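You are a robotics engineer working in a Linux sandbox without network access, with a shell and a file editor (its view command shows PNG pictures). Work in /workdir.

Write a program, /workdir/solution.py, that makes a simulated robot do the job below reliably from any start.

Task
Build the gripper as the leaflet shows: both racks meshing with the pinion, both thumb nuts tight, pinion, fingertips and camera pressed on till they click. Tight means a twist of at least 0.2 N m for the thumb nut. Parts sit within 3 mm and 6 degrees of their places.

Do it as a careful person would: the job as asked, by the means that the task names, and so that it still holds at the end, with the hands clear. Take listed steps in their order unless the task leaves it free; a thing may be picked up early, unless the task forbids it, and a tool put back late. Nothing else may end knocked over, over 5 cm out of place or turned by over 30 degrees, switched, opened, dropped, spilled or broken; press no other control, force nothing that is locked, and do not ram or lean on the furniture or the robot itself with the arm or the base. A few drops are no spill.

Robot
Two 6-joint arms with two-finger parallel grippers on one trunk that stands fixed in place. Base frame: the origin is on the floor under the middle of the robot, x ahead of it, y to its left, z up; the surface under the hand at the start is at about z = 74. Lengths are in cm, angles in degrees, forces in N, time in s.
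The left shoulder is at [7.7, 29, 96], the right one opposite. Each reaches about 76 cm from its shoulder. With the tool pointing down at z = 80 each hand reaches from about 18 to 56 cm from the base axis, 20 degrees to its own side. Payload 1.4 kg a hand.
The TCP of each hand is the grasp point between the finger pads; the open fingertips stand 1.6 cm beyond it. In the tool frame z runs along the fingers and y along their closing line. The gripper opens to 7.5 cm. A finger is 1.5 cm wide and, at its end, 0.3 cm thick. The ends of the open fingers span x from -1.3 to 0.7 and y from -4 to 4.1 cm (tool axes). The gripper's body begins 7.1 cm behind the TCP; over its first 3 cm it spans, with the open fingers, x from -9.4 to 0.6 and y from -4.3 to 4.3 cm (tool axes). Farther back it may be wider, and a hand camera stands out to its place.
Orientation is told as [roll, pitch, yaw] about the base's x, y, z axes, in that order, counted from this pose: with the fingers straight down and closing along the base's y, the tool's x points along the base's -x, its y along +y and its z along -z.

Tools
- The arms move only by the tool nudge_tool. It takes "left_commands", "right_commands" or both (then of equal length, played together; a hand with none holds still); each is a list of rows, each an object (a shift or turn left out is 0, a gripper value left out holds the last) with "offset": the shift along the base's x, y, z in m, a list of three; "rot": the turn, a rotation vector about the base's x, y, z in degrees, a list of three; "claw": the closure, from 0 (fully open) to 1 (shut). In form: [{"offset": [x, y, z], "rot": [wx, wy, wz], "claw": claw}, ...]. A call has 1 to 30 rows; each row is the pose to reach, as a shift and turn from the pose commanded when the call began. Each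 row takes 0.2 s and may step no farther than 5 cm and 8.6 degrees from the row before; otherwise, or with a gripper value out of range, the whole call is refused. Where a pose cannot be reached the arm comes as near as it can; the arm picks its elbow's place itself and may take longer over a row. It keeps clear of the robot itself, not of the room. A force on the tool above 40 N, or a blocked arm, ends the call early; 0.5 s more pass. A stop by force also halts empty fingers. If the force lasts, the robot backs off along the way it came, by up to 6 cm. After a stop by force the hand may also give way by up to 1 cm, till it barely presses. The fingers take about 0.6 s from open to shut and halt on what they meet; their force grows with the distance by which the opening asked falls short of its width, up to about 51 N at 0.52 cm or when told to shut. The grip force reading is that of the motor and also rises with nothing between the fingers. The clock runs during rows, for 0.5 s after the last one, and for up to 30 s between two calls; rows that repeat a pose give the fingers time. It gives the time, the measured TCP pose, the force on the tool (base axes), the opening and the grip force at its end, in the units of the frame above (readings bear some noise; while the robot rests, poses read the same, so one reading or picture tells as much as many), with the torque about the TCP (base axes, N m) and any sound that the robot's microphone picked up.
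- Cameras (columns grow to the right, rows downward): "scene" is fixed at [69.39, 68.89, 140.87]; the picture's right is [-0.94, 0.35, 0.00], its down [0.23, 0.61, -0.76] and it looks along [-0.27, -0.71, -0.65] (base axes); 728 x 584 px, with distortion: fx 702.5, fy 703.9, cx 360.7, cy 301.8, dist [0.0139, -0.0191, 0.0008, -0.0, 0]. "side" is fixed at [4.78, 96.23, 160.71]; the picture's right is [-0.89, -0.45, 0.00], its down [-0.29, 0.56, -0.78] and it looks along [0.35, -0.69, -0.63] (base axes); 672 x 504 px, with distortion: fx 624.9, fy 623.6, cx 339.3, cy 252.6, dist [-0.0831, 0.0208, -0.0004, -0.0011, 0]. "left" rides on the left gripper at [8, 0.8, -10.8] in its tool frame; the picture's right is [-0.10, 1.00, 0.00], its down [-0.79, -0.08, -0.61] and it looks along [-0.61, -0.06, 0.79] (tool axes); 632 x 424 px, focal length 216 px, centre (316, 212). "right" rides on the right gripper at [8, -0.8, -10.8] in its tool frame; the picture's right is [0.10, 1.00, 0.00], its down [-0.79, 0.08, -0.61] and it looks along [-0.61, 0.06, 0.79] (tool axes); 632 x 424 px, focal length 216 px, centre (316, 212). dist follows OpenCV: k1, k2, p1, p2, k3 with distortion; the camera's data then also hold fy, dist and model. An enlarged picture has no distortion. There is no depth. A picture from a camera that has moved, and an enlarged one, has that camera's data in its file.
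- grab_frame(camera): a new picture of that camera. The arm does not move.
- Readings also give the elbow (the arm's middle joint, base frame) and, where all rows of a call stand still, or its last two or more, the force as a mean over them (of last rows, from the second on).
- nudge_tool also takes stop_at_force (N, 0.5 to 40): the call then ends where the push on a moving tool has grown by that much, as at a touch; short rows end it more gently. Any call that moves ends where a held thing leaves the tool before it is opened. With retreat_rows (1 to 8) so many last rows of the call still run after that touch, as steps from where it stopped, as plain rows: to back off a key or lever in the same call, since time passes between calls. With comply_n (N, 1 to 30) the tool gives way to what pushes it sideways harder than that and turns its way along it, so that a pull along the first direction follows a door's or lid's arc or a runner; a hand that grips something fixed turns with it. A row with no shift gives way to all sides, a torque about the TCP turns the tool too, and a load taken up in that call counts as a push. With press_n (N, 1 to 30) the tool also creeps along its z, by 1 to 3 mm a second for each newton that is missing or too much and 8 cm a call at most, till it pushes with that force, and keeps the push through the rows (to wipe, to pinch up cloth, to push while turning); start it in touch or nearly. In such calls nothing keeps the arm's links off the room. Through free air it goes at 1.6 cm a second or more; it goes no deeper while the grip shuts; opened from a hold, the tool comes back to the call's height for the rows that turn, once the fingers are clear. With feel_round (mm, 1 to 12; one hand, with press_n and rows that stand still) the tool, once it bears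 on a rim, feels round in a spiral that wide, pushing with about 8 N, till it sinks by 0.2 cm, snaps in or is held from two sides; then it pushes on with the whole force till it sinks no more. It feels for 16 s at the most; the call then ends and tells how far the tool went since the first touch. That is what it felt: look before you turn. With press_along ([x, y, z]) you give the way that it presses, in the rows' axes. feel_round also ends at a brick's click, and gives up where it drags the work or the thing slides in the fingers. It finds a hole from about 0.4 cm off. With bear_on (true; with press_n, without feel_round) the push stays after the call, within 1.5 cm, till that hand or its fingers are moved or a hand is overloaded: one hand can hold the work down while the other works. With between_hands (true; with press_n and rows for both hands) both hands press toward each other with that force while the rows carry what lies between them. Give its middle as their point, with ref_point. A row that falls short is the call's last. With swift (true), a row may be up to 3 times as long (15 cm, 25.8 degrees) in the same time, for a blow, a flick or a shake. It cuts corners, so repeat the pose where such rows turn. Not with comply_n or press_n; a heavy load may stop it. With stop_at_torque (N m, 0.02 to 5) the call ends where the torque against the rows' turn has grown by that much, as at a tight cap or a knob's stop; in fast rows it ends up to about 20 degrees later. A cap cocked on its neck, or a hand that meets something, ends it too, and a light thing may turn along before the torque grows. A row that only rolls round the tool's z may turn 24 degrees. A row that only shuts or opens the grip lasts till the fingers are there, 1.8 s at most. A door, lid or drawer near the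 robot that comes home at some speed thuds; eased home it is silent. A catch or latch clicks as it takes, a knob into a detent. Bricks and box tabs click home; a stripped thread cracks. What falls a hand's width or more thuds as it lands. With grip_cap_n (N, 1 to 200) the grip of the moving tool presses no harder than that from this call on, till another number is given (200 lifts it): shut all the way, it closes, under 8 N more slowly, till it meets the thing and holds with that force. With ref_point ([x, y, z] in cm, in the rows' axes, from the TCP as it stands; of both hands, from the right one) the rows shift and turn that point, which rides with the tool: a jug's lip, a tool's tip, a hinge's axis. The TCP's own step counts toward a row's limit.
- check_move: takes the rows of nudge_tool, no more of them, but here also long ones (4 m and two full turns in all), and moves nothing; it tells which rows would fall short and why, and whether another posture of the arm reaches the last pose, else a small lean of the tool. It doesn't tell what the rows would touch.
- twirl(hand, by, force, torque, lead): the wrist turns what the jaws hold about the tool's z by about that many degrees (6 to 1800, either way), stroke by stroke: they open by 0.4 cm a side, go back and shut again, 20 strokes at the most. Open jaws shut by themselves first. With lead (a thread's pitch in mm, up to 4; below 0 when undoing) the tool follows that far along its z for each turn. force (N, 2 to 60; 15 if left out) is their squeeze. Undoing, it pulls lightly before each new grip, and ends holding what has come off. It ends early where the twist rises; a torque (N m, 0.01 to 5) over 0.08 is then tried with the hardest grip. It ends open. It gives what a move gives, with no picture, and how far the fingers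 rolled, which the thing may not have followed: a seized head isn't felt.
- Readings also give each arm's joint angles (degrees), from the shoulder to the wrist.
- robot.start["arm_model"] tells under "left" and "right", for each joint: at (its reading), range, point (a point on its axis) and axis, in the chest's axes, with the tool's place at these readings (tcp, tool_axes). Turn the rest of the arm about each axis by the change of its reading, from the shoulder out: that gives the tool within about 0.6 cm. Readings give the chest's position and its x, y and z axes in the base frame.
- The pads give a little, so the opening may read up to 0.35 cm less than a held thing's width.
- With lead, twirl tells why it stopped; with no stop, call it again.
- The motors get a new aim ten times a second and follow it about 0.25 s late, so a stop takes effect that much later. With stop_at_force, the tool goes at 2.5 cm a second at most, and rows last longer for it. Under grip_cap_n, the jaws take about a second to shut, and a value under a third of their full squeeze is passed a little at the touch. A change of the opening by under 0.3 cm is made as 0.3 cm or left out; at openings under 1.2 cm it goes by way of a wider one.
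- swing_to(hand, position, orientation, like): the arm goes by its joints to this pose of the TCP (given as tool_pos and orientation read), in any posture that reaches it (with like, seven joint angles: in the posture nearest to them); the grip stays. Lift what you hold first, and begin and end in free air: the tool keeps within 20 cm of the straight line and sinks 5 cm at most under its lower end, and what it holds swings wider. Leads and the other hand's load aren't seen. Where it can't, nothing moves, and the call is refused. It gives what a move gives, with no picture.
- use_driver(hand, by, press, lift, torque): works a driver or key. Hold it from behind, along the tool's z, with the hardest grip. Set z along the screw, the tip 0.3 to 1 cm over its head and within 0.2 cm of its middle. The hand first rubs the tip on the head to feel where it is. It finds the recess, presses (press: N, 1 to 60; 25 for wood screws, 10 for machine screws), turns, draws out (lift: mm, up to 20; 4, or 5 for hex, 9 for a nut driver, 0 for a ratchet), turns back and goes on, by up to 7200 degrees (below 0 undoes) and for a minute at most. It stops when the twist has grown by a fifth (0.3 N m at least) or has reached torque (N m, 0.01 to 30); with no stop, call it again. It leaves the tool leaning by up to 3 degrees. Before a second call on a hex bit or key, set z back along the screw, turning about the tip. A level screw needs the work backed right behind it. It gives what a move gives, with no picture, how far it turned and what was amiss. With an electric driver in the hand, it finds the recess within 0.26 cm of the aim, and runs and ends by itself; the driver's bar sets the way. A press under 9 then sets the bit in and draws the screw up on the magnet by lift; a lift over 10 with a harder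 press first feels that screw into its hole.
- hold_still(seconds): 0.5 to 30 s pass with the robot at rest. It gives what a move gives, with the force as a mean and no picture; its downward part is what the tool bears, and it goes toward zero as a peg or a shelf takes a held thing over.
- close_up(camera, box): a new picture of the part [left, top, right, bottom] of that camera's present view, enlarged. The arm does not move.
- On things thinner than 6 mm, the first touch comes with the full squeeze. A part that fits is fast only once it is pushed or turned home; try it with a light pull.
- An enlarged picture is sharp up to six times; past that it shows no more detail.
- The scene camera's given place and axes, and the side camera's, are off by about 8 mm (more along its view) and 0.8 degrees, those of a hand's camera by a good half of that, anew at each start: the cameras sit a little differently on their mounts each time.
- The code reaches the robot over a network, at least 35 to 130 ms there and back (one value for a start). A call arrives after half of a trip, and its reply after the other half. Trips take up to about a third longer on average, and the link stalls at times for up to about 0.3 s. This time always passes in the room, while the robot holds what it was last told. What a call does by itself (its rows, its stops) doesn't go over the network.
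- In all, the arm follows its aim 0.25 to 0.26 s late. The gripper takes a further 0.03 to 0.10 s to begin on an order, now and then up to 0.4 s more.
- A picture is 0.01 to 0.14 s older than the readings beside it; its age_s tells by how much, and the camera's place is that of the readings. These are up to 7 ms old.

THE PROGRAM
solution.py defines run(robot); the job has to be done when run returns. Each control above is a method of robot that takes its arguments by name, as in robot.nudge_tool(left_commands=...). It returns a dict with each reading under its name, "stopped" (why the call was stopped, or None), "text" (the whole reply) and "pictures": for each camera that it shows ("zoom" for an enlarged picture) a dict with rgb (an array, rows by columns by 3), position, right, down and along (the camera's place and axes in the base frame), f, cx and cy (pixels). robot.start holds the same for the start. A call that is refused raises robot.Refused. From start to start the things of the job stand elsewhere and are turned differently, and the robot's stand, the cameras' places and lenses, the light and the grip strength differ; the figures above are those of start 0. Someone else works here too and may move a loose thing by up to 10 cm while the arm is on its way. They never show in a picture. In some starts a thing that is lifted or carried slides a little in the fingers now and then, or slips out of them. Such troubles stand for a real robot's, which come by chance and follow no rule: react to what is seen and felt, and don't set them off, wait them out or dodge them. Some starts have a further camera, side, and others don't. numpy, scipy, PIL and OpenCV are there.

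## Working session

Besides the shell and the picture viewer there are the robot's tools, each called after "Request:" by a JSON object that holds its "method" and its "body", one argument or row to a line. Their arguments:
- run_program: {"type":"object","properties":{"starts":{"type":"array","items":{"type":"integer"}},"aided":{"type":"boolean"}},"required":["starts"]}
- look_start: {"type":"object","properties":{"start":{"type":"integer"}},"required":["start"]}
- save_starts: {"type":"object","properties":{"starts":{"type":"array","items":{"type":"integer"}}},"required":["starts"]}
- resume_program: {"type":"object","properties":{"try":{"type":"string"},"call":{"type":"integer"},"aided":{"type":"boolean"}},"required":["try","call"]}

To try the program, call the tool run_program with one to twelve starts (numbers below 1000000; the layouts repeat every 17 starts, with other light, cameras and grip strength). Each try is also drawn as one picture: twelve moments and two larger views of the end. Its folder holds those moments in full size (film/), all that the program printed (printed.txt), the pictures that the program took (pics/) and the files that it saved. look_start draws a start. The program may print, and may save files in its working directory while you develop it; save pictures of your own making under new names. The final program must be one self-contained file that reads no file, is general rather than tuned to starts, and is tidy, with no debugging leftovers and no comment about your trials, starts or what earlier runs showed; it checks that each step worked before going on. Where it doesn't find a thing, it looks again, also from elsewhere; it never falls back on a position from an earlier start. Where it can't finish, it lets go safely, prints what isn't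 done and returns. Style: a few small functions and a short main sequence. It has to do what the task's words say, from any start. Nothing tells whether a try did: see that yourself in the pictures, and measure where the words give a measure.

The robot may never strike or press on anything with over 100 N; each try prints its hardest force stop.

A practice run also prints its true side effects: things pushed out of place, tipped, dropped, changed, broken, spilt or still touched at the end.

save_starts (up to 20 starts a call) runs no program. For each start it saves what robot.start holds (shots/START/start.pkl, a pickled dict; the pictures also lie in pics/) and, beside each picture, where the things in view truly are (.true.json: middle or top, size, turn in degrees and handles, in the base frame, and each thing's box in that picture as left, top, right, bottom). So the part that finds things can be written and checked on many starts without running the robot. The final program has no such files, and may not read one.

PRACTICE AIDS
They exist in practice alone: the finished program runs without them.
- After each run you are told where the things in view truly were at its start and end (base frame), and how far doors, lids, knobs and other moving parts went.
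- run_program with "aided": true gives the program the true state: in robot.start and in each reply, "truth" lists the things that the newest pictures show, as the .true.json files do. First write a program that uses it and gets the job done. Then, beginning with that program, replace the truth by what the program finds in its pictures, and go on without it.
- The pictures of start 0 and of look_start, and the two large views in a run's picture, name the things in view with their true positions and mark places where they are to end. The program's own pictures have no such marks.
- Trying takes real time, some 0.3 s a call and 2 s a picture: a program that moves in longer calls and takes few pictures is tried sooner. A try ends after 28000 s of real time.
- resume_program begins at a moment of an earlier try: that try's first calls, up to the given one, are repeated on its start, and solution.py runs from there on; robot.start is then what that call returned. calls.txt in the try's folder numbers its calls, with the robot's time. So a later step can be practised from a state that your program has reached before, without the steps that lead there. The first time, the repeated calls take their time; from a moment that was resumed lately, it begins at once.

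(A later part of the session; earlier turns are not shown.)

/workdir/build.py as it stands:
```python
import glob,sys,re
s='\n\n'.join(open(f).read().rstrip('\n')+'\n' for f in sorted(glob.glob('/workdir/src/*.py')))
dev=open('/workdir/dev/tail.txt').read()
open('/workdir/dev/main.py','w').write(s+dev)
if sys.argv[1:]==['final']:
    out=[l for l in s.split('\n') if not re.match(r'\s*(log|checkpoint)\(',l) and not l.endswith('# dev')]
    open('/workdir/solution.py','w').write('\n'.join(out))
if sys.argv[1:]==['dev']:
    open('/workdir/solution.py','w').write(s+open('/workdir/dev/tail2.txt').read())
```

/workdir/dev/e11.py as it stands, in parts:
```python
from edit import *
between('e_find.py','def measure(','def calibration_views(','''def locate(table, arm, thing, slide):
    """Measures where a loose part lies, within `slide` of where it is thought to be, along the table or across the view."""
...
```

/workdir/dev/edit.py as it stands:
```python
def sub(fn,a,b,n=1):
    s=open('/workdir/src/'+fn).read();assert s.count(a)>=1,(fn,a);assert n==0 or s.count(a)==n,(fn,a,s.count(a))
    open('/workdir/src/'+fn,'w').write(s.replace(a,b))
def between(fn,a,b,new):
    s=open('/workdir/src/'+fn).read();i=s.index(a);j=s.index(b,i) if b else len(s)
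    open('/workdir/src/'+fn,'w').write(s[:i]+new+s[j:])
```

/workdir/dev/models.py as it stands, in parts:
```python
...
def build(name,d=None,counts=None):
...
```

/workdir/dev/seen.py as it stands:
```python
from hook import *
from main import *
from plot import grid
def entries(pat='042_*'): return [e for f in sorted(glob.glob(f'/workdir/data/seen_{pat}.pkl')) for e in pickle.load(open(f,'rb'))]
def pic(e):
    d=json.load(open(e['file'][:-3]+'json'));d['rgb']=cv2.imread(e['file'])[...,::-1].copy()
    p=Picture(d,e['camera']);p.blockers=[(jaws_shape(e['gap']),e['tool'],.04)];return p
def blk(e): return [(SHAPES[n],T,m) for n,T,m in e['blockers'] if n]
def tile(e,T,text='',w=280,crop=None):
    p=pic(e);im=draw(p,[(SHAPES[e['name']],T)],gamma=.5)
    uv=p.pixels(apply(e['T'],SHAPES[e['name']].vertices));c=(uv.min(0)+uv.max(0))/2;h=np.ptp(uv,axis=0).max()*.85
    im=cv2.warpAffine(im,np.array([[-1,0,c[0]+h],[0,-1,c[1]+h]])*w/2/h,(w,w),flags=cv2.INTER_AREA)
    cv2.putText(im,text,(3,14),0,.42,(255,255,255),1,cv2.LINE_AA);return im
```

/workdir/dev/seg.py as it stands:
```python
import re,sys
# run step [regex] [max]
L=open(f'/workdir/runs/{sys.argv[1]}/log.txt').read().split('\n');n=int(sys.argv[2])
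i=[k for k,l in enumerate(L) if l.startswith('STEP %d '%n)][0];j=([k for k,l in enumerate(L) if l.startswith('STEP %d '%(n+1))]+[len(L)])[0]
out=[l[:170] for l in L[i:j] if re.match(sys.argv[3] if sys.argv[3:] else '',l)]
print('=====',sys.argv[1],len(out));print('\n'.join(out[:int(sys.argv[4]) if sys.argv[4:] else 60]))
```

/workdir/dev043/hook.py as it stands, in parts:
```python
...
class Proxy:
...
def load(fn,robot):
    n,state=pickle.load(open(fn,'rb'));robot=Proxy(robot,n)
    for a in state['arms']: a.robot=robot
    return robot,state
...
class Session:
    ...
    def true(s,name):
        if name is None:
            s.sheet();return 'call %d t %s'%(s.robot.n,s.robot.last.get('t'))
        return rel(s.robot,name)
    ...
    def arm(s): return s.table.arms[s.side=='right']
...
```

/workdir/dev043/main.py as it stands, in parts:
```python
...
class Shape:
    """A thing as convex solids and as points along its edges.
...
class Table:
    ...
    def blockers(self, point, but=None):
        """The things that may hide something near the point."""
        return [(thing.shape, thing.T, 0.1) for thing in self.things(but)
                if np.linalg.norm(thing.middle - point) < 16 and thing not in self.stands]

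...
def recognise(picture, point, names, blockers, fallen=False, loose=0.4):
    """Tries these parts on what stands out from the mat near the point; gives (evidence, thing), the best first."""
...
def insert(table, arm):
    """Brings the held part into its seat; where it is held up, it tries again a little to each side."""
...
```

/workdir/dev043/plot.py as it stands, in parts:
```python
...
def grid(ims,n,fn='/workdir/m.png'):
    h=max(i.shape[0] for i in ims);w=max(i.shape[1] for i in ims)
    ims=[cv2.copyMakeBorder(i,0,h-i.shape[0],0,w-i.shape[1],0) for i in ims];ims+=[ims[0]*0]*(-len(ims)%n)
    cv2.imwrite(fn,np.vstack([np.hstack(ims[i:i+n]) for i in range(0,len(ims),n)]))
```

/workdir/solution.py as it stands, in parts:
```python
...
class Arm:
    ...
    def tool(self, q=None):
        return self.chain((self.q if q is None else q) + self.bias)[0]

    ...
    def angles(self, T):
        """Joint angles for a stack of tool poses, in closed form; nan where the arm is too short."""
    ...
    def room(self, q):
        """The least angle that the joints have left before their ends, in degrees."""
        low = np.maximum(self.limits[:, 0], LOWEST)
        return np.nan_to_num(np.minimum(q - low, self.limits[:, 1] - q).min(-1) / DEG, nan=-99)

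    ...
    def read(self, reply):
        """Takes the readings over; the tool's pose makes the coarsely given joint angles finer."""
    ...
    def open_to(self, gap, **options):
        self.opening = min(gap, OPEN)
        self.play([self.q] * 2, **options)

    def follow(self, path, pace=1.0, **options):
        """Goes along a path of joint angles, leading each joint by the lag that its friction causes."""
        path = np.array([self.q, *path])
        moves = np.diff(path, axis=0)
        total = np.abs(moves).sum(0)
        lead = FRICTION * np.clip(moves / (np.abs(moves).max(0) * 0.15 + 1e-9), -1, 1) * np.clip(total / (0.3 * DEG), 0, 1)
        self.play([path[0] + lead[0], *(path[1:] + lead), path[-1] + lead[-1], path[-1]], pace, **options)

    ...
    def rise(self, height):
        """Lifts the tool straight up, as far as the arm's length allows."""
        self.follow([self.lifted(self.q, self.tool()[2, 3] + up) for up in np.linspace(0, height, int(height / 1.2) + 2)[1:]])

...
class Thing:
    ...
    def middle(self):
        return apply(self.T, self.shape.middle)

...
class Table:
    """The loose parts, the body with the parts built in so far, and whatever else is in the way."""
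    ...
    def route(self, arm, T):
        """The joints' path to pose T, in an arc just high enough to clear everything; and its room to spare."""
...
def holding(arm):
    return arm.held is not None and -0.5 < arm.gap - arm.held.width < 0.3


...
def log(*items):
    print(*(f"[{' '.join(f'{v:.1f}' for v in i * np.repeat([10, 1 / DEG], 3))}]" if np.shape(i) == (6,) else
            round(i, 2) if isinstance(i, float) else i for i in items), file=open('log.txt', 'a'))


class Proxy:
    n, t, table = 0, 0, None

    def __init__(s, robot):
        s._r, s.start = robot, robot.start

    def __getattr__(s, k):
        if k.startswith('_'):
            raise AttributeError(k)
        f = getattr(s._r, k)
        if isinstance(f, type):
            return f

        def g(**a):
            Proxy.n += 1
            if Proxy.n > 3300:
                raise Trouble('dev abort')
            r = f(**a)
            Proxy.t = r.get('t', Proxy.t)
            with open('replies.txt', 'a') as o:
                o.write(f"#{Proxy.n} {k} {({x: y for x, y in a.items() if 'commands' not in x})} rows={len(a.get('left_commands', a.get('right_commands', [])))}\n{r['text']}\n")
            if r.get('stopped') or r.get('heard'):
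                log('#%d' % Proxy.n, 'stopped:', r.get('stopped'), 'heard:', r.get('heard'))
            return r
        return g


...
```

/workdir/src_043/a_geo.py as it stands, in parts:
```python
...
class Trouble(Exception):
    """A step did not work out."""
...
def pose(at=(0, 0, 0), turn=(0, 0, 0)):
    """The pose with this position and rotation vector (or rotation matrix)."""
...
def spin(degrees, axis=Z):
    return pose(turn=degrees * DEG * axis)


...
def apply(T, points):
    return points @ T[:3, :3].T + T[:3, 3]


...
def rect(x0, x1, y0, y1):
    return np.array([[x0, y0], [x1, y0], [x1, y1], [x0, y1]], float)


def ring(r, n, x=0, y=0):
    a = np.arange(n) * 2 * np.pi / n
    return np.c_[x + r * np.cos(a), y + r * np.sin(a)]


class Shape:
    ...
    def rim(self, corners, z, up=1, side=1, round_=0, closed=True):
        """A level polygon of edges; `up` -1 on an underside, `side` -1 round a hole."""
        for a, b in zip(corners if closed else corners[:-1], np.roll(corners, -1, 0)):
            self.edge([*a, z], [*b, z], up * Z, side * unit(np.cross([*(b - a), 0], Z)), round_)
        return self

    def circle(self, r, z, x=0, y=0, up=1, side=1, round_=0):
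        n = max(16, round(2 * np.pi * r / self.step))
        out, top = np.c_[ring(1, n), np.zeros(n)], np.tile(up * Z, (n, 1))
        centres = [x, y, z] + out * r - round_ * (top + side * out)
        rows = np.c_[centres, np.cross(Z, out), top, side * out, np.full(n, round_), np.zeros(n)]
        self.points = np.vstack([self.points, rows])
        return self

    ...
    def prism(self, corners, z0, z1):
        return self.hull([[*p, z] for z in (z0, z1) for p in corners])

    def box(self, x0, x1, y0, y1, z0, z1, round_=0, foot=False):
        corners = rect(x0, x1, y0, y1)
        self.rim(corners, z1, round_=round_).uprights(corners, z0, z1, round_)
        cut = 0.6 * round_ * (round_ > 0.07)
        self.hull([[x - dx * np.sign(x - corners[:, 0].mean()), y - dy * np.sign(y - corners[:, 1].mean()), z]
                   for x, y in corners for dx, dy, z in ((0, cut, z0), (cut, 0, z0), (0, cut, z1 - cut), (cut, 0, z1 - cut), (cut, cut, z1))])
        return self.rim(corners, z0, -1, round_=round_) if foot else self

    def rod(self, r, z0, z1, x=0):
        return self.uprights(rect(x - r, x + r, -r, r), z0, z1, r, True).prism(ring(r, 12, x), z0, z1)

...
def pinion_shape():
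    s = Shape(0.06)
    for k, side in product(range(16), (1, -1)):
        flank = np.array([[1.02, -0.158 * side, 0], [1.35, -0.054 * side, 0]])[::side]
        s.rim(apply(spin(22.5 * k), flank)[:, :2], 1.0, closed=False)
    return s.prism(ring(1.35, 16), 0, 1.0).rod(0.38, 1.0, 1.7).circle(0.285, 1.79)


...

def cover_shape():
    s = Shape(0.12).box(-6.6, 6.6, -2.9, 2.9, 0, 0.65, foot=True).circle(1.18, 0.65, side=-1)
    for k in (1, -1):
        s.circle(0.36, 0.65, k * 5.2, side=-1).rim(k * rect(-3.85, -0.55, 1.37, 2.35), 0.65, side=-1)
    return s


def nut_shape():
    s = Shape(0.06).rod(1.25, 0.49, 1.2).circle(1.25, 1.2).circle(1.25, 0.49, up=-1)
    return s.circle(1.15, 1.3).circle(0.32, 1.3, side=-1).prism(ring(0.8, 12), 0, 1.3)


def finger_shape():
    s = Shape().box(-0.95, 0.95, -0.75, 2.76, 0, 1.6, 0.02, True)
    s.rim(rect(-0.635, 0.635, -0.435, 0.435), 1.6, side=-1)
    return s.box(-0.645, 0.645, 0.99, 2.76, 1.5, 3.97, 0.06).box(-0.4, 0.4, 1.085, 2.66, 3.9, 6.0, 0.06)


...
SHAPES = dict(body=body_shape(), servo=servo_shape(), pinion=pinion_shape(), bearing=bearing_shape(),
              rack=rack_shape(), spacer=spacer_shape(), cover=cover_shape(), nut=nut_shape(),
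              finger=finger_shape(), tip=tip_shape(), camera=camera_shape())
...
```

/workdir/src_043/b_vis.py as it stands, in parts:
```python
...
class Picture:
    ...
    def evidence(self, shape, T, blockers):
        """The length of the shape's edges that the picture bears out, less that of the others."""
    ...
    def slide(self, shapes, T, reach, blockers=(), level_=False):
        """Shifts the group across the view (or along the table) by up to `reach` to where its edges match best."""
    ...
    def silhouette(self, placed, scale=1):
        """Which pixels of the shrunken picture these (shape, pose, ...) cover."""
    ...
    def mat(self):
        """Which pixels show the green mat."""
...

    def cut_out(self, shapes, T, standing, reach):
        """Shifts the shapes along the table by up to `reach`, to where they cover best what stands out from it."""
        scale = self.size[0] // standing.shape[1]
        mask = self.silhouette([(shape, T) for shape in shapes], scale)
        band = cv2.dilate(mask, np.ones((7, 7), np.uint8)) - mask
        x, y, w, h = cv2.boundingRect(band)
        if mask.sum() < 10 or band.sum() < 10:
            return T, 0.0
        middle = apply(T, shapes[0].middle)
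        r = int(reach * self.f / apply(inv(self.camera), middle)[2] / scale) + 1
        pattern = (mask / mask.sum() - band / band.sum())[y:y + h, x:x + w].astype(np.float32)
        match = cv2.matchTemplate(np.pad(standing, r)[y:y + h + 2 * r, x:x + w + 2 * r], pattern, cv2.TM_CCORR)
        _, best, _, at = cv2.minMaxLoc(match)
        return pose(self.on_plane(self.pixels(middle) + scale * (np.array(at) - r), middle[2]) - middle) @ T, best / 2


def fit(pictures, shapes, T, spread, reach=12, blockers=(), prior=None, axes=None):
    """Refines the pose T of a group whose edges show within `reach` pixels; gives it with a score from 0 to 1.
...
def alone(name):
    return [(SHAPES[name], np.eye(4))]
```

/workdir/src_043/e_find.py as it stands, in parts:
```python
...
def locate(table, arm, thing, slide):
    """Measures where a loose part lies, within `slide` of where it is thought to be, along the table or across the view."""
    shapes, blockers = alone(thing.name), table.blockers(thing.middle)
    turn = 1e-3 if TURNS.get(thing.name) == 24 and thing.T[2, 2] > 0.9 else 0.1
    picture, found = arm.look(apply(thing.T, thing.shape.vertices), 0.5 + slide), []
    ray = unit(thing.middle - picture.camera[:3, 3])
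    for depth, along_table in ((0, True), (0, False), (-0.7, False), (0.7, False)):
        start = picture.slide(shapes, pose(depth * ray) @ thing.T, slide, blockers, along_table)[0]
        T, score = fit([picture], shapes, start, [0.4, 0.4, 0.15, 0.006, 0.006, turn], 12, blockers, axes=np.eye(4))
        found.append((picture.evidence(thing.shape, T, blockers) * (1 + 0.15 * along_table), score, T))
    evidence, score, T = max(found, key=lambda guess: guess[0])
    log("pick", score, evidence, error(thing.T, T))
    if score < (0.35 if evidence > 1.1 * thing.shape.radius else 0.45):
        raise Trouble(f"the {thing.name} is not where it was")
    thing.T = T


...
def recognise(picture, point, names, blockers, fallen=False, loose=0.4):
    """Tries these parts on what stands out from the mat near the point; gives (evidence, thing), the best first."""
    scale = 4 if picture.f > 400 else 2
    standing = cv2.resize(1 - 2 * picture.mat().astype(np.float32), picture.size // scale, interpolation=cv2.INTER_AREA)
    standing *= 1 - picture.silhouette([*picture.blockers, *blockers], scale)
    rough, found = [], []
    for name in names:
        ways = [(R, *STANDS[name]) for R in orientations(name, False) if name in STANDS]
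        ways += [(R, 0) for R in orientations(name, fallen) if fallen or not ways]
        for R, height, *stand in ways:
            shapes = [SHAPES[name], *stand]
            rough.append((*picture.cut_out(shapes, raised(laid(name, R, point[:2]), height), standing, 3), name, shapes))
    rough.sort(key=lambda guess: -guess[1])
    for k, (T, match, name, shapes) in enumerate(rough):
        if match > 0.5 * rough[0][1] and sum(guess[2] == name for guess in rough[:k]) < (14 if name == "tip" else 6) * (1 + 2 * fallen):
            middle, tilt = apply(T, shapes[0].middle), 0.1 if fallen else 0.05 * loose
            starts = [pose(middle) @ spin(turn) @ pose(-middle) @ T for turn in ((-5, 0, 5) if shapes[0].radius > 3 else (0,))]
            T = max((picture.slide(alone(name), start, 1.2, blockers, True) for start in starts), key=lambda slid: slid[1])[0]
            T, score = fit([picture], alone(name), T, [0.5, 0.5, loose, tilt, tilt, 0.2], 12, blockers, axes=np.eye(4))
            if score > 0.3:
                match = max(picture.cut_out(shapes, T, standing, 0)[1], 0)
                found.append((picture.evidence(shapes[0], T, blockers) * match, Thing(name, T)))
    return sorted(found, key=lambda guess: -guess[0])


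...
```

View /workdir/m.png

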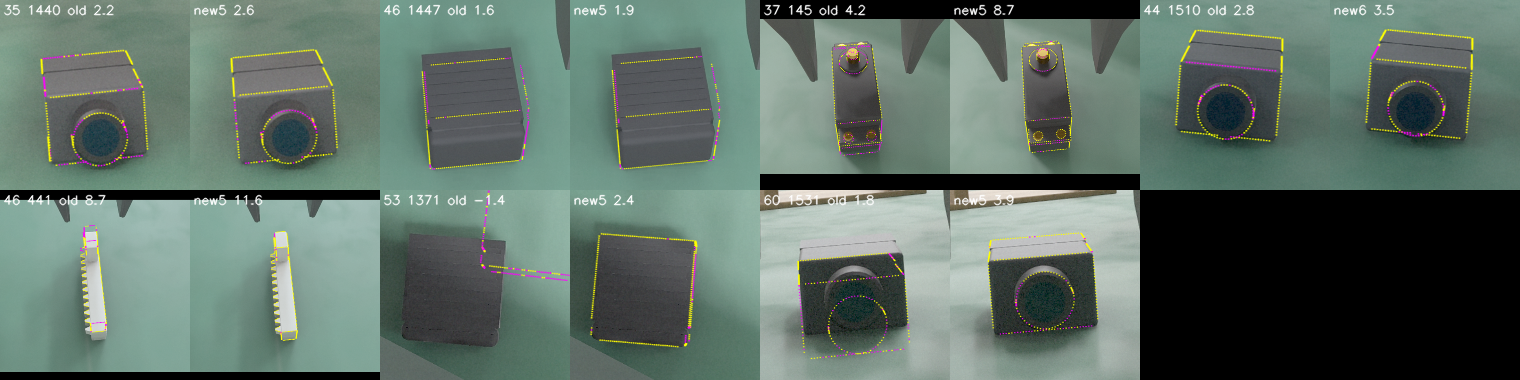

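```bash
cd /workdir && python3 - <<'E'
import sys;sys.path.insert(0,'dev')
from edit import *
sub('b_vis.py','''    def cut_out(self, shapes, T, standing, reach):
        """Shifts the shapes along the table by up to `reach`, to where they cover best what stands out from it."""
''','''    def standing(self, blockers):
        """The shrunken picture as 1 where something stands out from the mat, -1 on the mat, and 0 on the blockers."""
        scale = 4 if self.f > 400 else 2
        off_mat = cv2.resize(1 - 2 * self.mat().astype(np.float32), self.size // scale, interpolation=cv2.INTER_AREA)
        return off_mat * (1 - self.silhouette([*self.blockers, *blockers], scale))

    def cut_out(self, shapes, T, standing, reach):
        """Shifts the shapes along the table by up to `reach`, to where they cover best what stands out from it."""
''')
between('e_find.py','''    scale = 4 if picture.f > 400 else 2
''','''    for name in names:''','''    standing, rough, found = picture.standing(blockers), [], []
''')
between('e_find.py','''    for depth, along_table in ((0, True)''','''    evidence, score, T = max(found''','''    along = [thing.T, picture.cut_out([thing.shape], thing.T, picture.standing(blockers), slide)[0],
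             picture.slide(shapes, thing.T, slide, blockers, level_=True)[0]]
    across = [picture.slide(shapes, pose(depth * ray) @ thing.T, slide, blockers)[0] for depth in (0, -0.7, 0.7)]
    for starts, weight in ((along, 1.15), (across, 1.0)):
        for start in starts:
            T, score = fit([picture], shapes, start, [0.4, 0.4, 0.15, 0.006, 0.006, turn], 12, blockers, axes=np.eye(4))
            found.append((weight * picture.evidence(thing.shape, T, blockers), score, T))
''')
sub('a_geo.py','''"""A level polygon of edges; `up` -1 on an underside, `side` -1 round a hole."""''','''"""A level polygon of edges; `up` -1 on an underside, `side` -1 round a hole, 0 to count only with that face in view."""''')
sub('a_geo.py','''    return s.circle(1.15, 1.3).circle(0.32, 1.3, side=-1).prism(ring(0.8, 12), 0, 1.3)''','''    s.circle(1.15, 1.3).circle(0.32, 1.3, side=-1).circle(1.15, 0.4, up=-1, side=0).circle(0.42, 0, up=-1, side=0)
    return s.rod(0.8, 0, 0.4).circle(0.8, 0, up=-1).prism(ring(0.8, 12), 0.4, 1.3)''')
E
python3 build.py; cd dev; cat > t_a.py <<'E'
from seen import *
ims=[]
E=[e for e in entries('043_start61') if e['kind']!='rec' and e['name']=='nut' and e['call']>1000]
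print([(e['call'],e['kind']) for e in E][:30])
for e in [e for e in E if e['call'] in (1020,1022,1026,1028)]+E[8:12]+E[60:200:25]:
    p=pic(e);T=e['out'][0]
    if e['call']>1060: T=T@pose([0,0,1.7])@spin(180,X)
    T,s=fit([p],alone('nut'),T,[.3]*3+[.05]*3,12,blk(e))
    ims.append(tile(e,T,f"{e['call']} {s:.2f} {p.evidence(SHAPES['nut'],T,blk(e)):.1f} old {e['out'][1]:.2f}",380))
grid(ims[:12],4)
E
python3 t_a.py
```

```text
[(1025, 'pick'), (1027, 'pick'), (1031, 'hold'), (1033, 'hold'), (1040, 'pick'), (1042, 'pick'), (1047, 'hold'), (1070, 'pick'), (1072, 'pick'), (1081, 'hold'), (1085, 'hold'), (1091, 'hold'), (1095, 'hold'), (1103, 'hold'), (1107, 'hold'), (1111, 'hold'), (1115, 'hold'), (1119, 'hold'), (1123, 'hold'), (1131, 'hold'), (1135, 'hold'), (1139, 'hold'), (1144, 'hold'), (1149, 'hold'), (1153, 'hold'), (1162, 'hold'), (1166, 'hold'), (1170, 'hold'), (1174, 'hold'), (1182, 'hold')]
```

View /workdir/m.png

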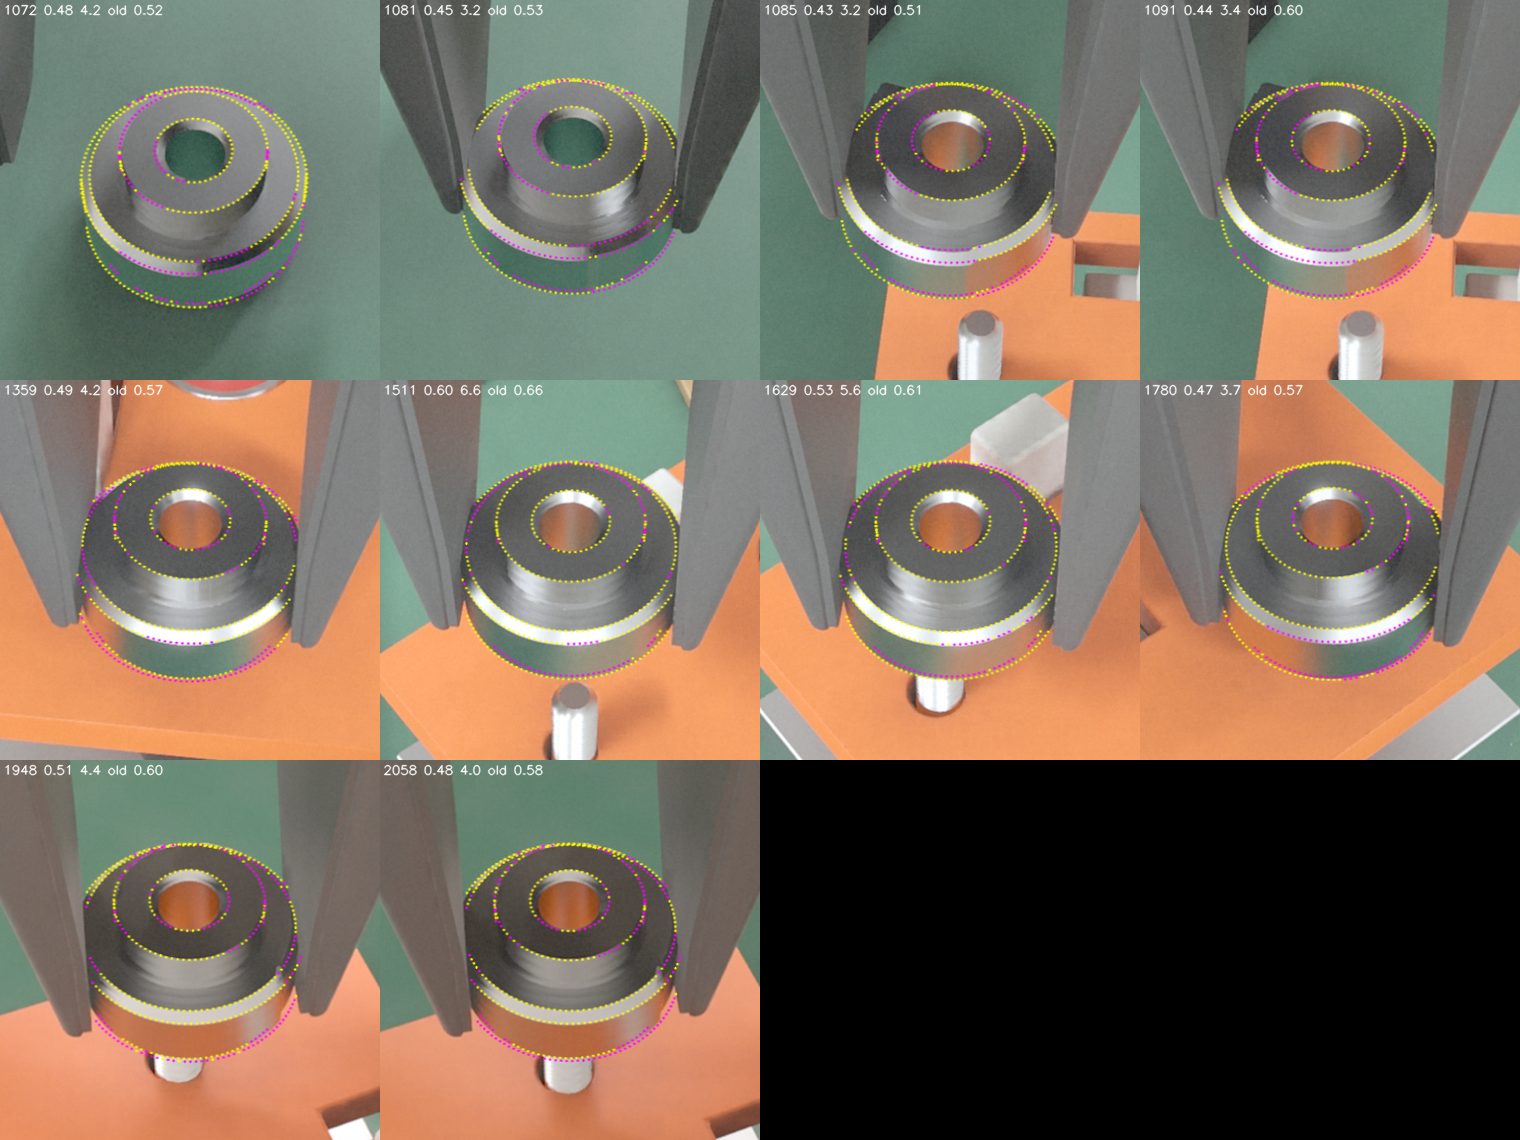

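```bash
cd /workdir/dev; cat > t_a.py <<'E'
from seen import *
import main
E=[e for e in entries('043_start61') if e['kind']!='rec' and e['name']=='nut' and e['call']>1000]
E=E[:4]+E[7:11]+E[14:220:14]
def shape(p):
    s = Shape(0.06).rod(1.25, p[0], 1.2).circle(1.25, 1.2).circle(1.25, p[0], up=-1)
    s.circle(1.15, 1.3,side=0).circle(0.32, 1.3, side=-1).circle(p[1], p[2], up=-1, side=0).circle(p[3], 0, up=-1, side=0).circle(p[5],p[6],up=-1,side=-1)
    return s.rod(p[4], 0, p[2]).circle(p[4], 0, up=-1).prism(ring(0.8, 12), 0.4, 1.3)
P=[pic(e) for e in E];Ts=[e['out'][0]@(pose([0,0,1.7])@spin(180,X) if e['call']>1060 else np.eye(4)) for e in E]
def ev(p,keep=False):
    s=shape(p);tot=0
    for k,(e,pc) in enumerate(zip(E,P)):
        T,_=fit([pc],[(s,np.eye(4))],Ts[k],[.3]*3+[.05]*3,8 if keep else 3,blk(e));tot+=pc.evidence(s,T,blk(e))
        if keep: Ts[k]=T
    return tot/len(E)
p=np.array([.49,1.15,.4,.42,.8,.32,.1]);best=ev(p,True);best=ev(p);print(best)
for st in (.03,.015,.01):
  for rep in range(2):
    for i in range(len(p)):
        for d in (st,-st):
            q=p.copy();q[i]+=d;v=ev(q)
            if v>best: best,p=v,q;break
    ev(p,True);best=ev(p);print(st,p.round(3).tolist(),best,flush=True)
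E
time python3 t_a.py
```

```text
4.432355333024746
0.03 [0.52, 1.15, 0.4, 0.42, 0.77, 0.32, 0.1] 5.09144522853108
0.03 [0.52, 1.15, 0.4, 0.42, 0.77, 0.32, 0.1] 5.0878047926274
0.015 [0.505, 1.135, 0.4, 0.405, 0.785, 0.32, 0.1] 5.472726961640846
0.015 [0.505, 1.15, 0.4, 0.405, 0.785, 0.32, 0.1] 5.633928796912858
0.01 [0.505, 1.15, 0.4, 0.415, 0.785, 0.32, 0.1] 5.6537341517574715
0.01 [0.505, 1.15, 0.4, 0.415, 0.785, 0.32, 0.1] 5.657206286068599
real	0m29.851s
user	0m29.908s
sys	0m0.100s
```

```bash
cd /workdir && python3 - <<'E'
import sys;sys.path.insert(0,'dev')
from edit import *
between('a_geo.py','def nut_shape','def finger_shape','''def nut_shape():
    s = Shape(0.06).rod(1.25, 0.5, 1.2).circle(1.25, 1.2).circle(1.25, 0.5, up=-1)
    s.circle(1.15, 1.3, side=0).circle(0.32, 1.3, side=-1).circle(1.15, 0.4, up=-1, side=0)
    s.circle(0.785, 0, up=-1).circle(0.415, 0, up=-1, side=0).circle(0.32, 0.1, up=-1, side=-1)
    return s.rod(0.785, 0, 0.4).prism(ring(0.8, 12), 0.4, 1.3)


''')
E
python3 build.py; cd dev; cat > t_a.py <<'E'
from seen import *
for e in entries('043_start61'):
    if e['kind']=='rec' and 'nut' in e['names']:
        f=recognise(pic(e),e['point'],e['names'],blk(e),True)
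        print(e['call'],[(t.name,round(ev,1),round(t.T[2,2],1)) for ev,t in f[:3]],[(round(ev,1),round(t.T[2,2],1)) for ev,t in f if abs(t.T[2,2]-f[0][1].T[2,2])>.5][:1])
print('upright')
for e in [e for e in entries('042_*') if e['kind']=='pick' and e['name']=='nut' and e['slide']>1][:16]:
        f=recognise(pic(e),apply(e['out'][0],SHAPES['nut'].middle),['nut'],blk(e),True)
        print(e['call'],[(t.name,round(ev,1),round(t.T[2,2],1)) for ev,t in f[:1]],[(round(ev,1),round(t.T[2,2],1)) for ev,t in f if abs(t.T[2,2]-f[0][1].T[2,2])>.5][:1])
E
time python3 t_a.py; cat p7.py | head -40
```

```text
1020 [('nut', 3.2, np.float64(-0.0)), ('nut', 3.2, np.float64(-0.0)), ('nut', 0.7, np.float64(0.0))] []
1062 [('nut', 5.2, np.float64(-1.0)), ('nut', 3.6, np.float64(1.0)), ('nut', 0.7, np.float64(0.1))] [(3.6, np.float64(1.0))]
1067 [('nut', 5.6, np.float64(-1.0)), ('nut', 4.0, np.float64(1.0)), ('nut', 1.2, np.float64(0.6))] [(4.0, np.float64(1.0))]
1242 [('nut', 4.9, np.float64(-1.0)), ('nut', 3.4, np.float64(1.0)), ('nut', 1.0, np.float64(-0.0))] [(3.4, np.float64(1.0))]
1246 [('nut', 5.6, np.float64(-1.0)), ('nut', 2.9, np.float64(1.0)), ('nut', 0.4, np.float64(0.7))] [(2.9, np.float64(1.0))]
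1493 [('nut', 4.8, np.float64(-1.0)), ('nut', 3.4, np.float64(1.0)), ('nut', 0.7, np.float64(0.1))] [(3.4, np.float64(1.0))]
1495 [('nut', 5.2, np.float64(-1.0)), ('nut', 3.9, np.float64(1.0)), ('nut', 0.4, np.float64(0.1))] [(3.9, np.float64(1.0))]
1679 [('nut', 4.7, np.float64(-1.0)), ('nut', 3.5, np.float64(1.0)), ('nut', 0.6, np.float64(0.1))] [(3.5, np.float64(1.0))]
1681 [('nut', 5.0, np.float64(-1.0)), ('nut', 3.5, np.float64(1.0)), ('nut', 1.2, np.float64(0.1))] [(3.5, np.float64(1.0))]
1872 [('nut', 4.9, np.float64(-1.0)), ('nut', 3.6, np.float64(1.0)), ('nut', 0.6, np.float64(0.1))] [(3.6, np.float64(1.0))]
1874 [('nut', 5.1, np.float64(-1.0)), ('nut', 3.6, np.float64(1.0)), ('nut', 1.1, np.float64(0.1))] [(3.6, np.float64(1.0))]
upright
569 [('nut', 4.3, np.float64(1.0))] [(2.9, np.float64(-1.0))]
821 [('nut', 4.2, np.float64(1.0))] [(2.6, np.float64(-1.0))]
837 [('nut', 4.0, np.float64(1.0))] [(1.8, np.float64(-1.0))]
805 [('nut', 4.2, np.float64(1.0))] [(2.1, np.float64(-1.0))]
1069 [('nut', 4.0, np.float64(1.0))] [(2.2, np.float64(-1.0))]
659 [('nut', 4.6, np.float64(1.0))] [(3.2, np.float64(-1.0))]
951 [('nut', 3.6, np.float64(1.0))] [(2.3, np.float64(-1.0))]
968 [('nut', 4.3, np.float64(1.0))] [(2.9, np.float64(-1.0))]
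585 [('nut', 4.4, np.float64(1.0))] [(2.8, np.float64(-1.0))]
826 [('nut', 4.9, np.float64(1.0))] [(3.4, np.float64(-1.0))]
588 [('nut', 5.1, np.float64(1.0))] [(3.5, np.float64(-1.0))]
869 [('nut', 4.9, np.float64(1.0))] [(3.6, np.float64(-1.0))]
656 [('nut', 3.8, np.float64(1.0))] [(2.5, np.float64(-1.0))]
929 [('nut', 4.7, np.float64(1.0))] [(2.8, np.float64(-1.0))]
690 [('nut', 4.0, np.float64(1.0))] [(2.1, np.float64(-1.0))]
975 [('nut', 5.1, np.float64(1.0))] [(3.3, np.float64(-1.0))]
from hook import *
from main import *
from plot import grid
import sys
bad=[];T0=time.time();n=0;st={}
for s in map(int,sys.argv[1:]):
    S=pickle.load(open(f'/workdir/data/s{s}.pkl','rb'))
    for z in S['zoom']:
        p=Picture(z['pic']);p.blockers=[(jaws_shape(z['gap']),z['tool'],.04)]
        c=apply(z['T'],SHAPES[z['name']].middle)
        r=recognise(p,c+[.7,-.7,0],list(SHAPES),[]);n+=1
        def right(t): return t.name==z['name'] and np.linalg.norm(t.middle-c)<3 and min(np.linalg.norm(rotvec(inv(z['T']@w)@t.T)) for w in twins(t.name))<.4
        g=[x for x in r if right(x[1])];w=[x for x in r if not right(x[1])];o=[x for x in r if x[1].name!=z['name']]
        st.setdefault(z['name'],[]).append((g[0][0] if g else 0,w[0][0] if w else 0,o[0][0] if o else 0))
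        if not g or (w and w[0][0]>g[0][0]*.97):
            print(s,z['name'],'right %.2f %.2f'%g[0][2:] if g else None,'wrong',w[0][1].name,'%.2f %.2f'%w[0][2:]);bad.append(cv2.resize(draw(p,[(w[0][1].shape,w[0][1].T)])[::-1,::-1],None,fx=.55,fy=.55,interpolation=cv2.INTER_AREA))
for k,v in st.items(): v=np.array(v);print(k,'right min/med %.2f %.2f'%(v[:,0].min(),np.median(v[:,0])),'wrong max %.2f other max %.2f'%(v[:,1].max(),v[:,2].max()),'ratio other %.2f'%(v[:,2]/(v[:,0]+1e-6)).max())
print((time.time()-T0)/n)
if bad: grid(bad[:16],4)
real	0m13.745s
user	0m13.773s
sys	0m0.156s
```

```bash
cd /workdir && ls runs | cut -c1-3 | uniq -c | tail -9 | tr '\n' ' '; echo; for d in runs/03[6-9]_* runs/04*; do f=$d/log.txt; [ -f $f ] && awk -v d=$d '/^==/{n=$2} /^TROUBLE.*(left the tool|not in the hand|askew)/{print d, n, $0}' $f; done | sed 's/stopped in row.*held thing left the tool.*one//' | cut -c1-120; grep -n -i "force" runs/043_start55/log.txt | head; grep -n -B6 -A3 "stopped: stopped" runs/043_start55/log.txt | cut -c1-200
```

```text
      2 035       8 036       8 037       1 038      12 039       4 040       1 041      12 042      12 043 
runs/036_start18 finger TROUBLE the finger is not in the hand call 731 t 1227.0
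runs/036_start20 pinion TROUBLE the pinion is not in the hand call 342 t 649.2
runs/036_start22 body TROUBLE the body is not in the hand call 106 t 233.0
runs/036_start23 cover TROUBLE the left arm was stopped:  call 596 t 1025.0
runs/037_start27 pinion TROUBLE the left arm was stopped:  call 201 t 447.1
runs/037_start27 cover TROUBLE the right arm was stopped:  call 680 t 1048.6
runs/037_start28 finger TROUBLE the finger is not in the hand call 1435 t 2195.6
runs/037_start28 camera TROUBLE the camera sits askew in the hand call 2314 t None
runs/037_start29 spacer TROUBLE the spacer is not in the hand call 1336 t 1479.6
runs/037_start30 servo TROUBLE the left arm was stopped:  call 131 t 317.1
runs/037_start30 cover TROUBLE the right arm was stopped:  call 838 t 1285.9
runs/039_start34 rack TROUBLE the rack sits askew in the hand call 530 t 804.2
runs/039_start37 pinion TROUBLE the pinion is not in the hand call 204 t 371.1
runs/042_start36 servo TROUBLE the left arm was stopped:  call 139 t 326.0
runs/042_start46 servo TROUBLE the left arm was stopped:  call 117 t 247.1
runs/043_start61 body TROUBLE the left arm was stopped:  call 107 t 241.5
runs/043_start61 nut TROUBLE the left arm was stopped:  call 1004 t 1304.1
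runs/043_start61 nut TROUBLE the right arm was stopped:  call 1049 t 1413.6
746:#1420 stopped: stopped in row 9 (right hand): the force on the tool passed its limit at 40 N (the readings are from after the stop); the commanded pose is now the measured one heard: snap
734-sink [-0.7 0.0 9.2 -0.7 0.4 0.4]
735-press 19 [ 2.1 -0.1 -0. ] [-5.9, -5.3, 23.0] 
736-body 0.62 [1.1 -0.6 -0.1 -0.1 -0.0 -0.0]
737-side 0.66 [-2.0 -4.2 -1.4 -1.0 0.4 -0.4]
738-held 1 0.71 0.71 [0.0 0.0 -0.0 -0.1 0.0 0.1] gap -0.11
739-sink [0.5 -0.5 8.6 -0.6 0.0 -0.3]
740:#1414 stopped: stopped in row 11 (right hand): the arm was blocked; the commanded pose is now the measured one heard: None
741-press 25 [-1.6  1.4 -0. ] [-0.5, -1.2, 0.0] 
742-body 0.61 [-0.8 0.7 0.5 0.1 0.0 0.1]
743-side 0.65 [-1.0 -4.8 -1.8 -1.0 0.3 -0.5]
744-held 1 0.7 0.7 [0.1 -0.0 -0.1 0.1 0.1 0.0] gap -0.11
745-sink [-0.4 0.4 8.9 0.4 0.7 -0.6]
746:#1420 stopped: stopped in row 9 (right hand): the force on the tool passed its limit at 40 N (the readings are from after the stop); the commanded pose is now the measured one heard: snap
747-press 30 [ 1.4 -1.3 -0. ] [0.5, 0.3, 0.9] snap
748-body 0.6 [2.1 -2.0 0.5 0.1 0.0 -0.1]
749-side 0.66 [-2.7 -3.8 -2.4 -1.1 0.4 -0.4]
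```

```bash
cd /workdir && for d in runs/043_*; do echo "$d: $(python3 dev/seg.py $(basename $d) 15 'sink|press' 30 2>/dev/null | tail -n +2 | sed 's/\] \[.*\] /] /' | tr '\n' ' ')"; done | cut -c1-420; python3 dev/seg.py 043_start55 15 '==|line_up|held|side|helper|sink|press' 60 | tail -38
```

```text
runs/043_start33: sink [-2.3 3.5 10.3 0.8 0.3 -0.0] sink [0.5 0.4 5.5 -0.4 -0.5 0.1] press 19 [-1.5 -1.4 -0. ] snap 
runs/043_start53: sink [0.3 -0.3 5.1 -0.3 0.2 -0.0] sink [0.5 -0.3 1.7 -0.2 -0.1 -0.0] press 19 [-1.7  1.  -0. ] snap 
runs/043_start55: sink [-0.7 0.0 9.2 -0.7 0.4 0.4] press 19 [ 2.1 -0.1 -0. ]  sink [0.5 -0.5 8.6 -0.6 0.0 -0.3] press 25 [-1.6  1.4 -0. ]  sink [-0.4 0.4 8.9 0.4 0.7 -0.6] press 30 [ 1.4 -1.3 -0. ] snap 
runs/043_start56: sink [0.6 0.5 9.8 1.3 -0.9 -0.3] press 19 [-1.8 -1.4 -0. ] snap 
runs/043_start57: sink [-0.9 -0.3 8.7 0.8 -0.3 0.2] press 19 [ 2.3  0.9 -0. ] snap 
runs/043_start58: sink [-0.6 -0.8 8.7 -1.4 0.6 0.3] press 19 [ 1.5  2.  -0. ] snap 
runs/043_start60: sink [-0.7 0.1 7.4 -1.9 1.3 0.2] press 19 [ 2.  -0.2 -0. ] snap 
runs/043_start61: 
runs/043_start62: sink [-0.1 -1.1 9.5 -1.5 -0.4 0.5] press 19 [ 0.3  2.6 -0. ] snap 
runs/043_start63: sink [-0.3 0.3 5.8 0.5 1.2 -1.0] sink [-0.4 0.4 2.0 0.1 -0.2 0.0] press 19 [ 1.5 -1.4 -0. ] snap 
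runs/043_start64: sink [-0.4 1.5 11.3 1.1 -0.2 -0.2] sink [-0.4 1.4 11.4 1.2 -0.5 -0.4] sink [-0.2 -0.2 4.8 0.3 -0.3 -0.2] sink [0.1 -0.3 4.1 0.3 -0.5 -0.3] press 19 [-0.  0. -0.] snap 
runs/043_start65: sink [-1.2 0.2 8.6 -0.5 -1.4 0.1] press 19 [ 2.7 -0.5 -0. ] snap 
===== 043_start55 29
== camera right 2 w 2.2 at [35. -0. 75.] lean 50 -40
held 0 0.54 0.54 [1.0 -0.2 -1.2 0.4 0.9 0.4] gap -0.11
held 0 0.53 0.53 [0.4 -0.5 -0.6 -0.5 -0.0 0.1] gap -0.11
== camera right 1 w 2.2 at [ 35. -28.  76.] lean 40 40
held 0 0.68 0.68 [0.1 0.1 -0.1 -0.1 0.0 0.5] gap -0.11
held 0 0.69 0.69 [0.1 -0.1 -0.2 0.5 -0.4 0.1] gap -0.11
helper 15 60 16 -3.57 -4.17
side 0.66 [-1.5 -4.6 -2.0 -1.1 0.4 -0.5]
held 1 0.64 0.64 [0.0 0.2 -0.1 -1.4 -0.3 -0.9] gap -0.11
line_up 0 beside 3.55 tilt 4.67 gap 2.26
side 0.66 [-1.0 -5.1 -1.9 -1.1 0.3 -0.4]
held 1 0.65 0.65 [-0.1 -0.1 0.3 0.6 0.3 0.2] gap -0.11
line_up 1 beside 0.16 tilt 0.86 gap 0.75
side 0.66 [-1.6 -4.6 -2.2 -1.2 0.4 -0.4]
held 1 0.66 0.66 [0.0 -0.0 0.0 -0.0 0.0 0.0] gap -0.11
line_up 2 beside 0.05 tilt 0.54 gap 0.81
side 0.64 [-1.1 -4.8 -1.5 -1.0 0.3 -0.4]
held 1 0.67 0.67 [-0.0 0.1 0.1 -0.2 0.2 -0.3] gap -0.11
sink [-0.7 0.0 9.2 -0.7 0.4 0.4]
press 19 [ 2.1 -0.1 -0. ] [-5.9, -5.3, 23.0] 
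side 0.66 [-2.0 -4.2 -1.4 -1.0 0.4 -0.4]
held 1 0.71 0.71 [0.0 0.0 -0.0 -0.1 0.0 0.1] gap -0.11
sink [0.5 -0.5 8.6 -0.6 0.0 -0.3]
press 25 [-1.6  1.4 -0. ] [-0.5, -1.2, 0.0] 
side 0.65 [-1.0 -4.8 -1.8 -1.0 0.3 -0.5]
held 1 0.7 0.7 [0.1 -0.0 -0.1 0.1 0.1 0.0] gap -0.11
sink [-0.4 0.4 8.9 0.4 0.7 -0.6]
press 30 [ 1.4 -1.3 -0. ] [0.5, 0.3, 0.9] snap
side 0.66 [-2.7 -3.8 -2.4 -1.1 0.4 -0.4]
```

```bash
cd /workdir && python3 - <<'E'
import sys;sys.path.insert(0,'dev')
from edit import *
sub('a_geo.py','''        s.rim(apply(spin(22.5 * k), flank)[:, :2], 1.0, closed=False)
    return s.prism(ring(1.35, 16), 0, 1.0).rod(0.38, 1.0, 1.7).circle(0.285, 1.79)''','''        flank = apply(spin(22.5 * k), flank)[:, :2]
        s.rim(flank, 1.0, closed=False).rim(flank, 0, -1, 0, closed=False)
    return s.prism(ring(1.35, 16), 0, 1.0).rod(0.38, 1.0, 1.7).circle(0.285, 1.79).circle(0.38, 0, up=-1, side=0)''')
between('a_geo.py','def cover_shape','def nut_shape','''def cover_shape():
    s = Shape(0.12).box(-6.6, 6.6, -2.9, 2.9, 0, 0.65, foot=True)
    for z, up, side in ((0.65, 1, -1), (0, -1, 0)):
        s.circle(1.18, z, up=up, side=side)
        for k in (1, -1):
            s.circle(0.36, z, k * 5.2, 0, up, side).rim(k * rect(-3.85, -0.55, 1.37, 2.35), z, up, side)
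    return s


''')
sub('a_geo.py','''    s.rim(rect(-0.635, 0.635, -0.435, 0.435), 1.6, side=-1)
''','''    s.rim(rect(-0.635, 0.635, -0.435, 0.435), 1.6, side=-1).rim(rect(-0.635, 0.635, -0.435, 0.435), 0, -1, 0)
''')
E
cat > dev/tail3.txt <<'E'


import random as _random
_travel, _identify, _dropped = Table.travel, identify, Counter()
NAMES = {'gripper body':'body','servo':'servo','ball bearing':'bearing','cover plate':'cover','gear rack':'rack','black spacer':'spacer','gripper finger':'finger','brass pinion':'pinion','thumb nut':'nut','rubber fingertip':'tip','wrist camera':'camera'}


def travel(table, arm, T):
    key = len(table.built), arm.held and arm.held.name
    rng = _random.Random(f"{arm.home}{key}")
    if arm.held and holding(arm) and not _dropped[key] and np.linalg.norm(T[:3, 3] - arm.tool()[:3, 3]) > 8:
        _dropped[key] += 1
        if rng.random() < (0.2 if key[1] in ('cover', 'body') else 0.5):
            path, _ = table.route(arm, T)
            arm.follow(path[:max(1, int(len(path) * rng.uniform(0.15, 0.7)))])
            if key[1] not in ('cover', 'body'):
                arm.rise(rng.uniform(2, 5))
                with suppress(Trouble):
                    goal = arm.tool() @ spin(rng.uniform(-40, 40), Y)
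                    if arm.room(arm.angles(goal)) > 3 and table.route(arm, goal)[1] > 0:
                        arm.follow(table.route(arm, goal)[0])
            log('DROP', key, 'from', apply(arm.tool(), arm.held.middle).round(1), true(None))
            arm.open_to(arm.held.width + 1.5)
            arm.open_to(0)
            raise Trouble('let go on purpose')
    return _travel(table, arm, T)


def identify(table, point, size, names, fallen=False):
    thing = _identify(table, point, size, names, fallen)
    if fallen:
        log('FOUND', thing and (thing.name, thing.middle.round(1).tolist(), thing.T[2, :3].round(2).tolist()), 'TRUTH',
            [(NAMES[t['name']], t['centre'], t.get('tilt'), t.get('foot_top_z')) for t in Proxy.truth if NAMES.get(t['name']) in names and np.linalg.norm(np.array(t['centre'][:2]) - point[:2]) < 5], true(None))
    return thing


Table.travel = travel
E
python3 - <<'E'
s=open('/workdir/dev/tail2.txt').read()
if 'Proxy.truth' not in s:
    s=s.replace("n, t, table = 0, 0, None","n, t, table, truth = 0, 0, None, []").replace("            Proxy.t = r.get('t', Proxy.t)\n","            Proxy.t = r.get('t', Proxy.t)\n            Proxy.truth = r.get('truth') or Proxy.truth\n").replace("Proxy.n > 3300","Proxy.n > 3600")
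    open('/workdir/dev/tail2.txt','w').write(s)
b=open('/workdir/build.py').read()
if 'stress' not in b:
    b+="if sys.argv[1:]==['stress']:\n    open('/workdir/solution.py','w').write(s+open('/workdir/dev/tail2.txt').read()+open('/workdir/dev/tail3.txt').read())\n"
    open('/workdir/build.py','w').write(b)
E
python3 build.py; grep -rn "truth" dev/hook.py dev/tail.txt dev/full.py | head; python3 -c "
import json,glob
f=glob.glob('/workdir/shots/0/pics/*left*.true.json')[0];d=json.load(open(f));print(d.keys(),d['things'][0])"; grep -rn "truth" dev/*.py | head -5 | cut -c1-200; cat dev/t_dry.py | head -40
```

```text
dev/hook.py:43:    "counts calls, keeps the last truth"
dev/hook.py:44:    def __init__(s,robot,n=0): s._r=robot;s.start=robot.start;s.n=n;s.truth=robot.start.get('truth',[]);s.last=robot.start;s.pics=0;s.limit=3300
dev/hook.py:53:            if r.get('truth'): s.truth=r['truth']
dev/hook.py:88:    b=[t for t in robot.truth if t['name']=='gripper body']
dev/hook.py:91:    for t in robot.truth:
dict_keys(['time_s', 'things']) {'name': 'gripper body', 'centre': [48.7, 13.7, 77.8], 'size': [13.2, 7.7, 7.5], 'yaw': -6.0, 'tilt': 0, 'foot_top_z': [74.0, 81.5], 'box': [317, 168, 364, 249]}
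dev/bundle.py:9:                pic=Pic(e['r']['pictures']['zoom']);ts=[t for t in e['r']['truth'] if t['name']==e['tag'][0]]
dev/cal.py:6:    t=[t for t in L['start']['truth'] if t['name']=='gripper body'][0]
dev/hook.py:43:    "counts calls, keeps the last truth"
dev/hook.py:44:    def __init__(s,robot,n=0): s._r=robot;s.start=robot.start;s.n=n;s.truth=robot.start.get('truth',[]);s.last=robot.start;s.pics=0;s.limit=3300
dev/hook.py:53:            if r.get('truth'): s.truth=r['truth']
from hook import *
import main as M
from main import *
sys.path.insert(0,'/workdir/dev042')
src=open('/workdir/dev042/replay.py').read();import re;exec(src[src.index('class End'):src.index('def thin')])
M.log=lambda *a:print(*(err(i) if np.shape(i)==(6,) else round(i,2) if isinstance(i,float) else i for i in a))
R=Replay('042_start47')
for k in(2,13):
    R.n,tb,_=pickle.load(open(glob.glob(R.dir+f'/{k}begin*')[0],'rb'))
    for a in tb.arms: a.robot=R;a.reply={}
    try: M.persist(tb,M.build_in)
    except End as e: print(e)
def play(s,path,pace=1.,**o):
    aims=s.rows(path,pace);s.q=np.array(path[-1]);s.aim=aims[-1];s.gap=max(s.opening,2.2)
    P=[off_board(apply(a,hand_points(s.gap)[0])).min() for a in aims]
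    print('  play',s.side,len(aims),show(s.tool()),'board %.1f'%min(P),'rel',(apply(inv(tb.seat()),(s.tool()@s.held.T)[:3,3]).round(1) if s.held else ''))
Arm.play=play;Arm.anchor=lambda s:0
M.locate=lambda t,a,th,sl:print('  locate',a.lookout(a.tool(),th.middle));M.check_hold=lambda a,*k:print('  hold',a.lookout(a.tool(),apply(a.tool(),a.held.middle)))
M.find_body=M.post_helper=lambda *a:0;M.sight=lambda t,a:error(t.seat(),a.tool()@a.held.T)
n,tb,_=pickle.load(open(glob.glob('/workdir/runs/042_start36/13begin*')[0],'rb'))
for a in tb.arms: a.reply={}
arm,T,g,w,place,last=plan(tb,th:=min((t for t in tb.loose if t.name=='tip'),key=lambda t:t.middle[0]),tb.seat());th.T=T;print(th.middle,(T@g)[:3,2]);pick(tb,arm,th,g,w)
n,tb,_=pickle.load(open(glob.glob('/workdir/runs/042_start36/4begin*')[0],'rb'))
for a in tb.arms: a.reply={}
M.leave=lambda *a:0;build_in(tb)
```

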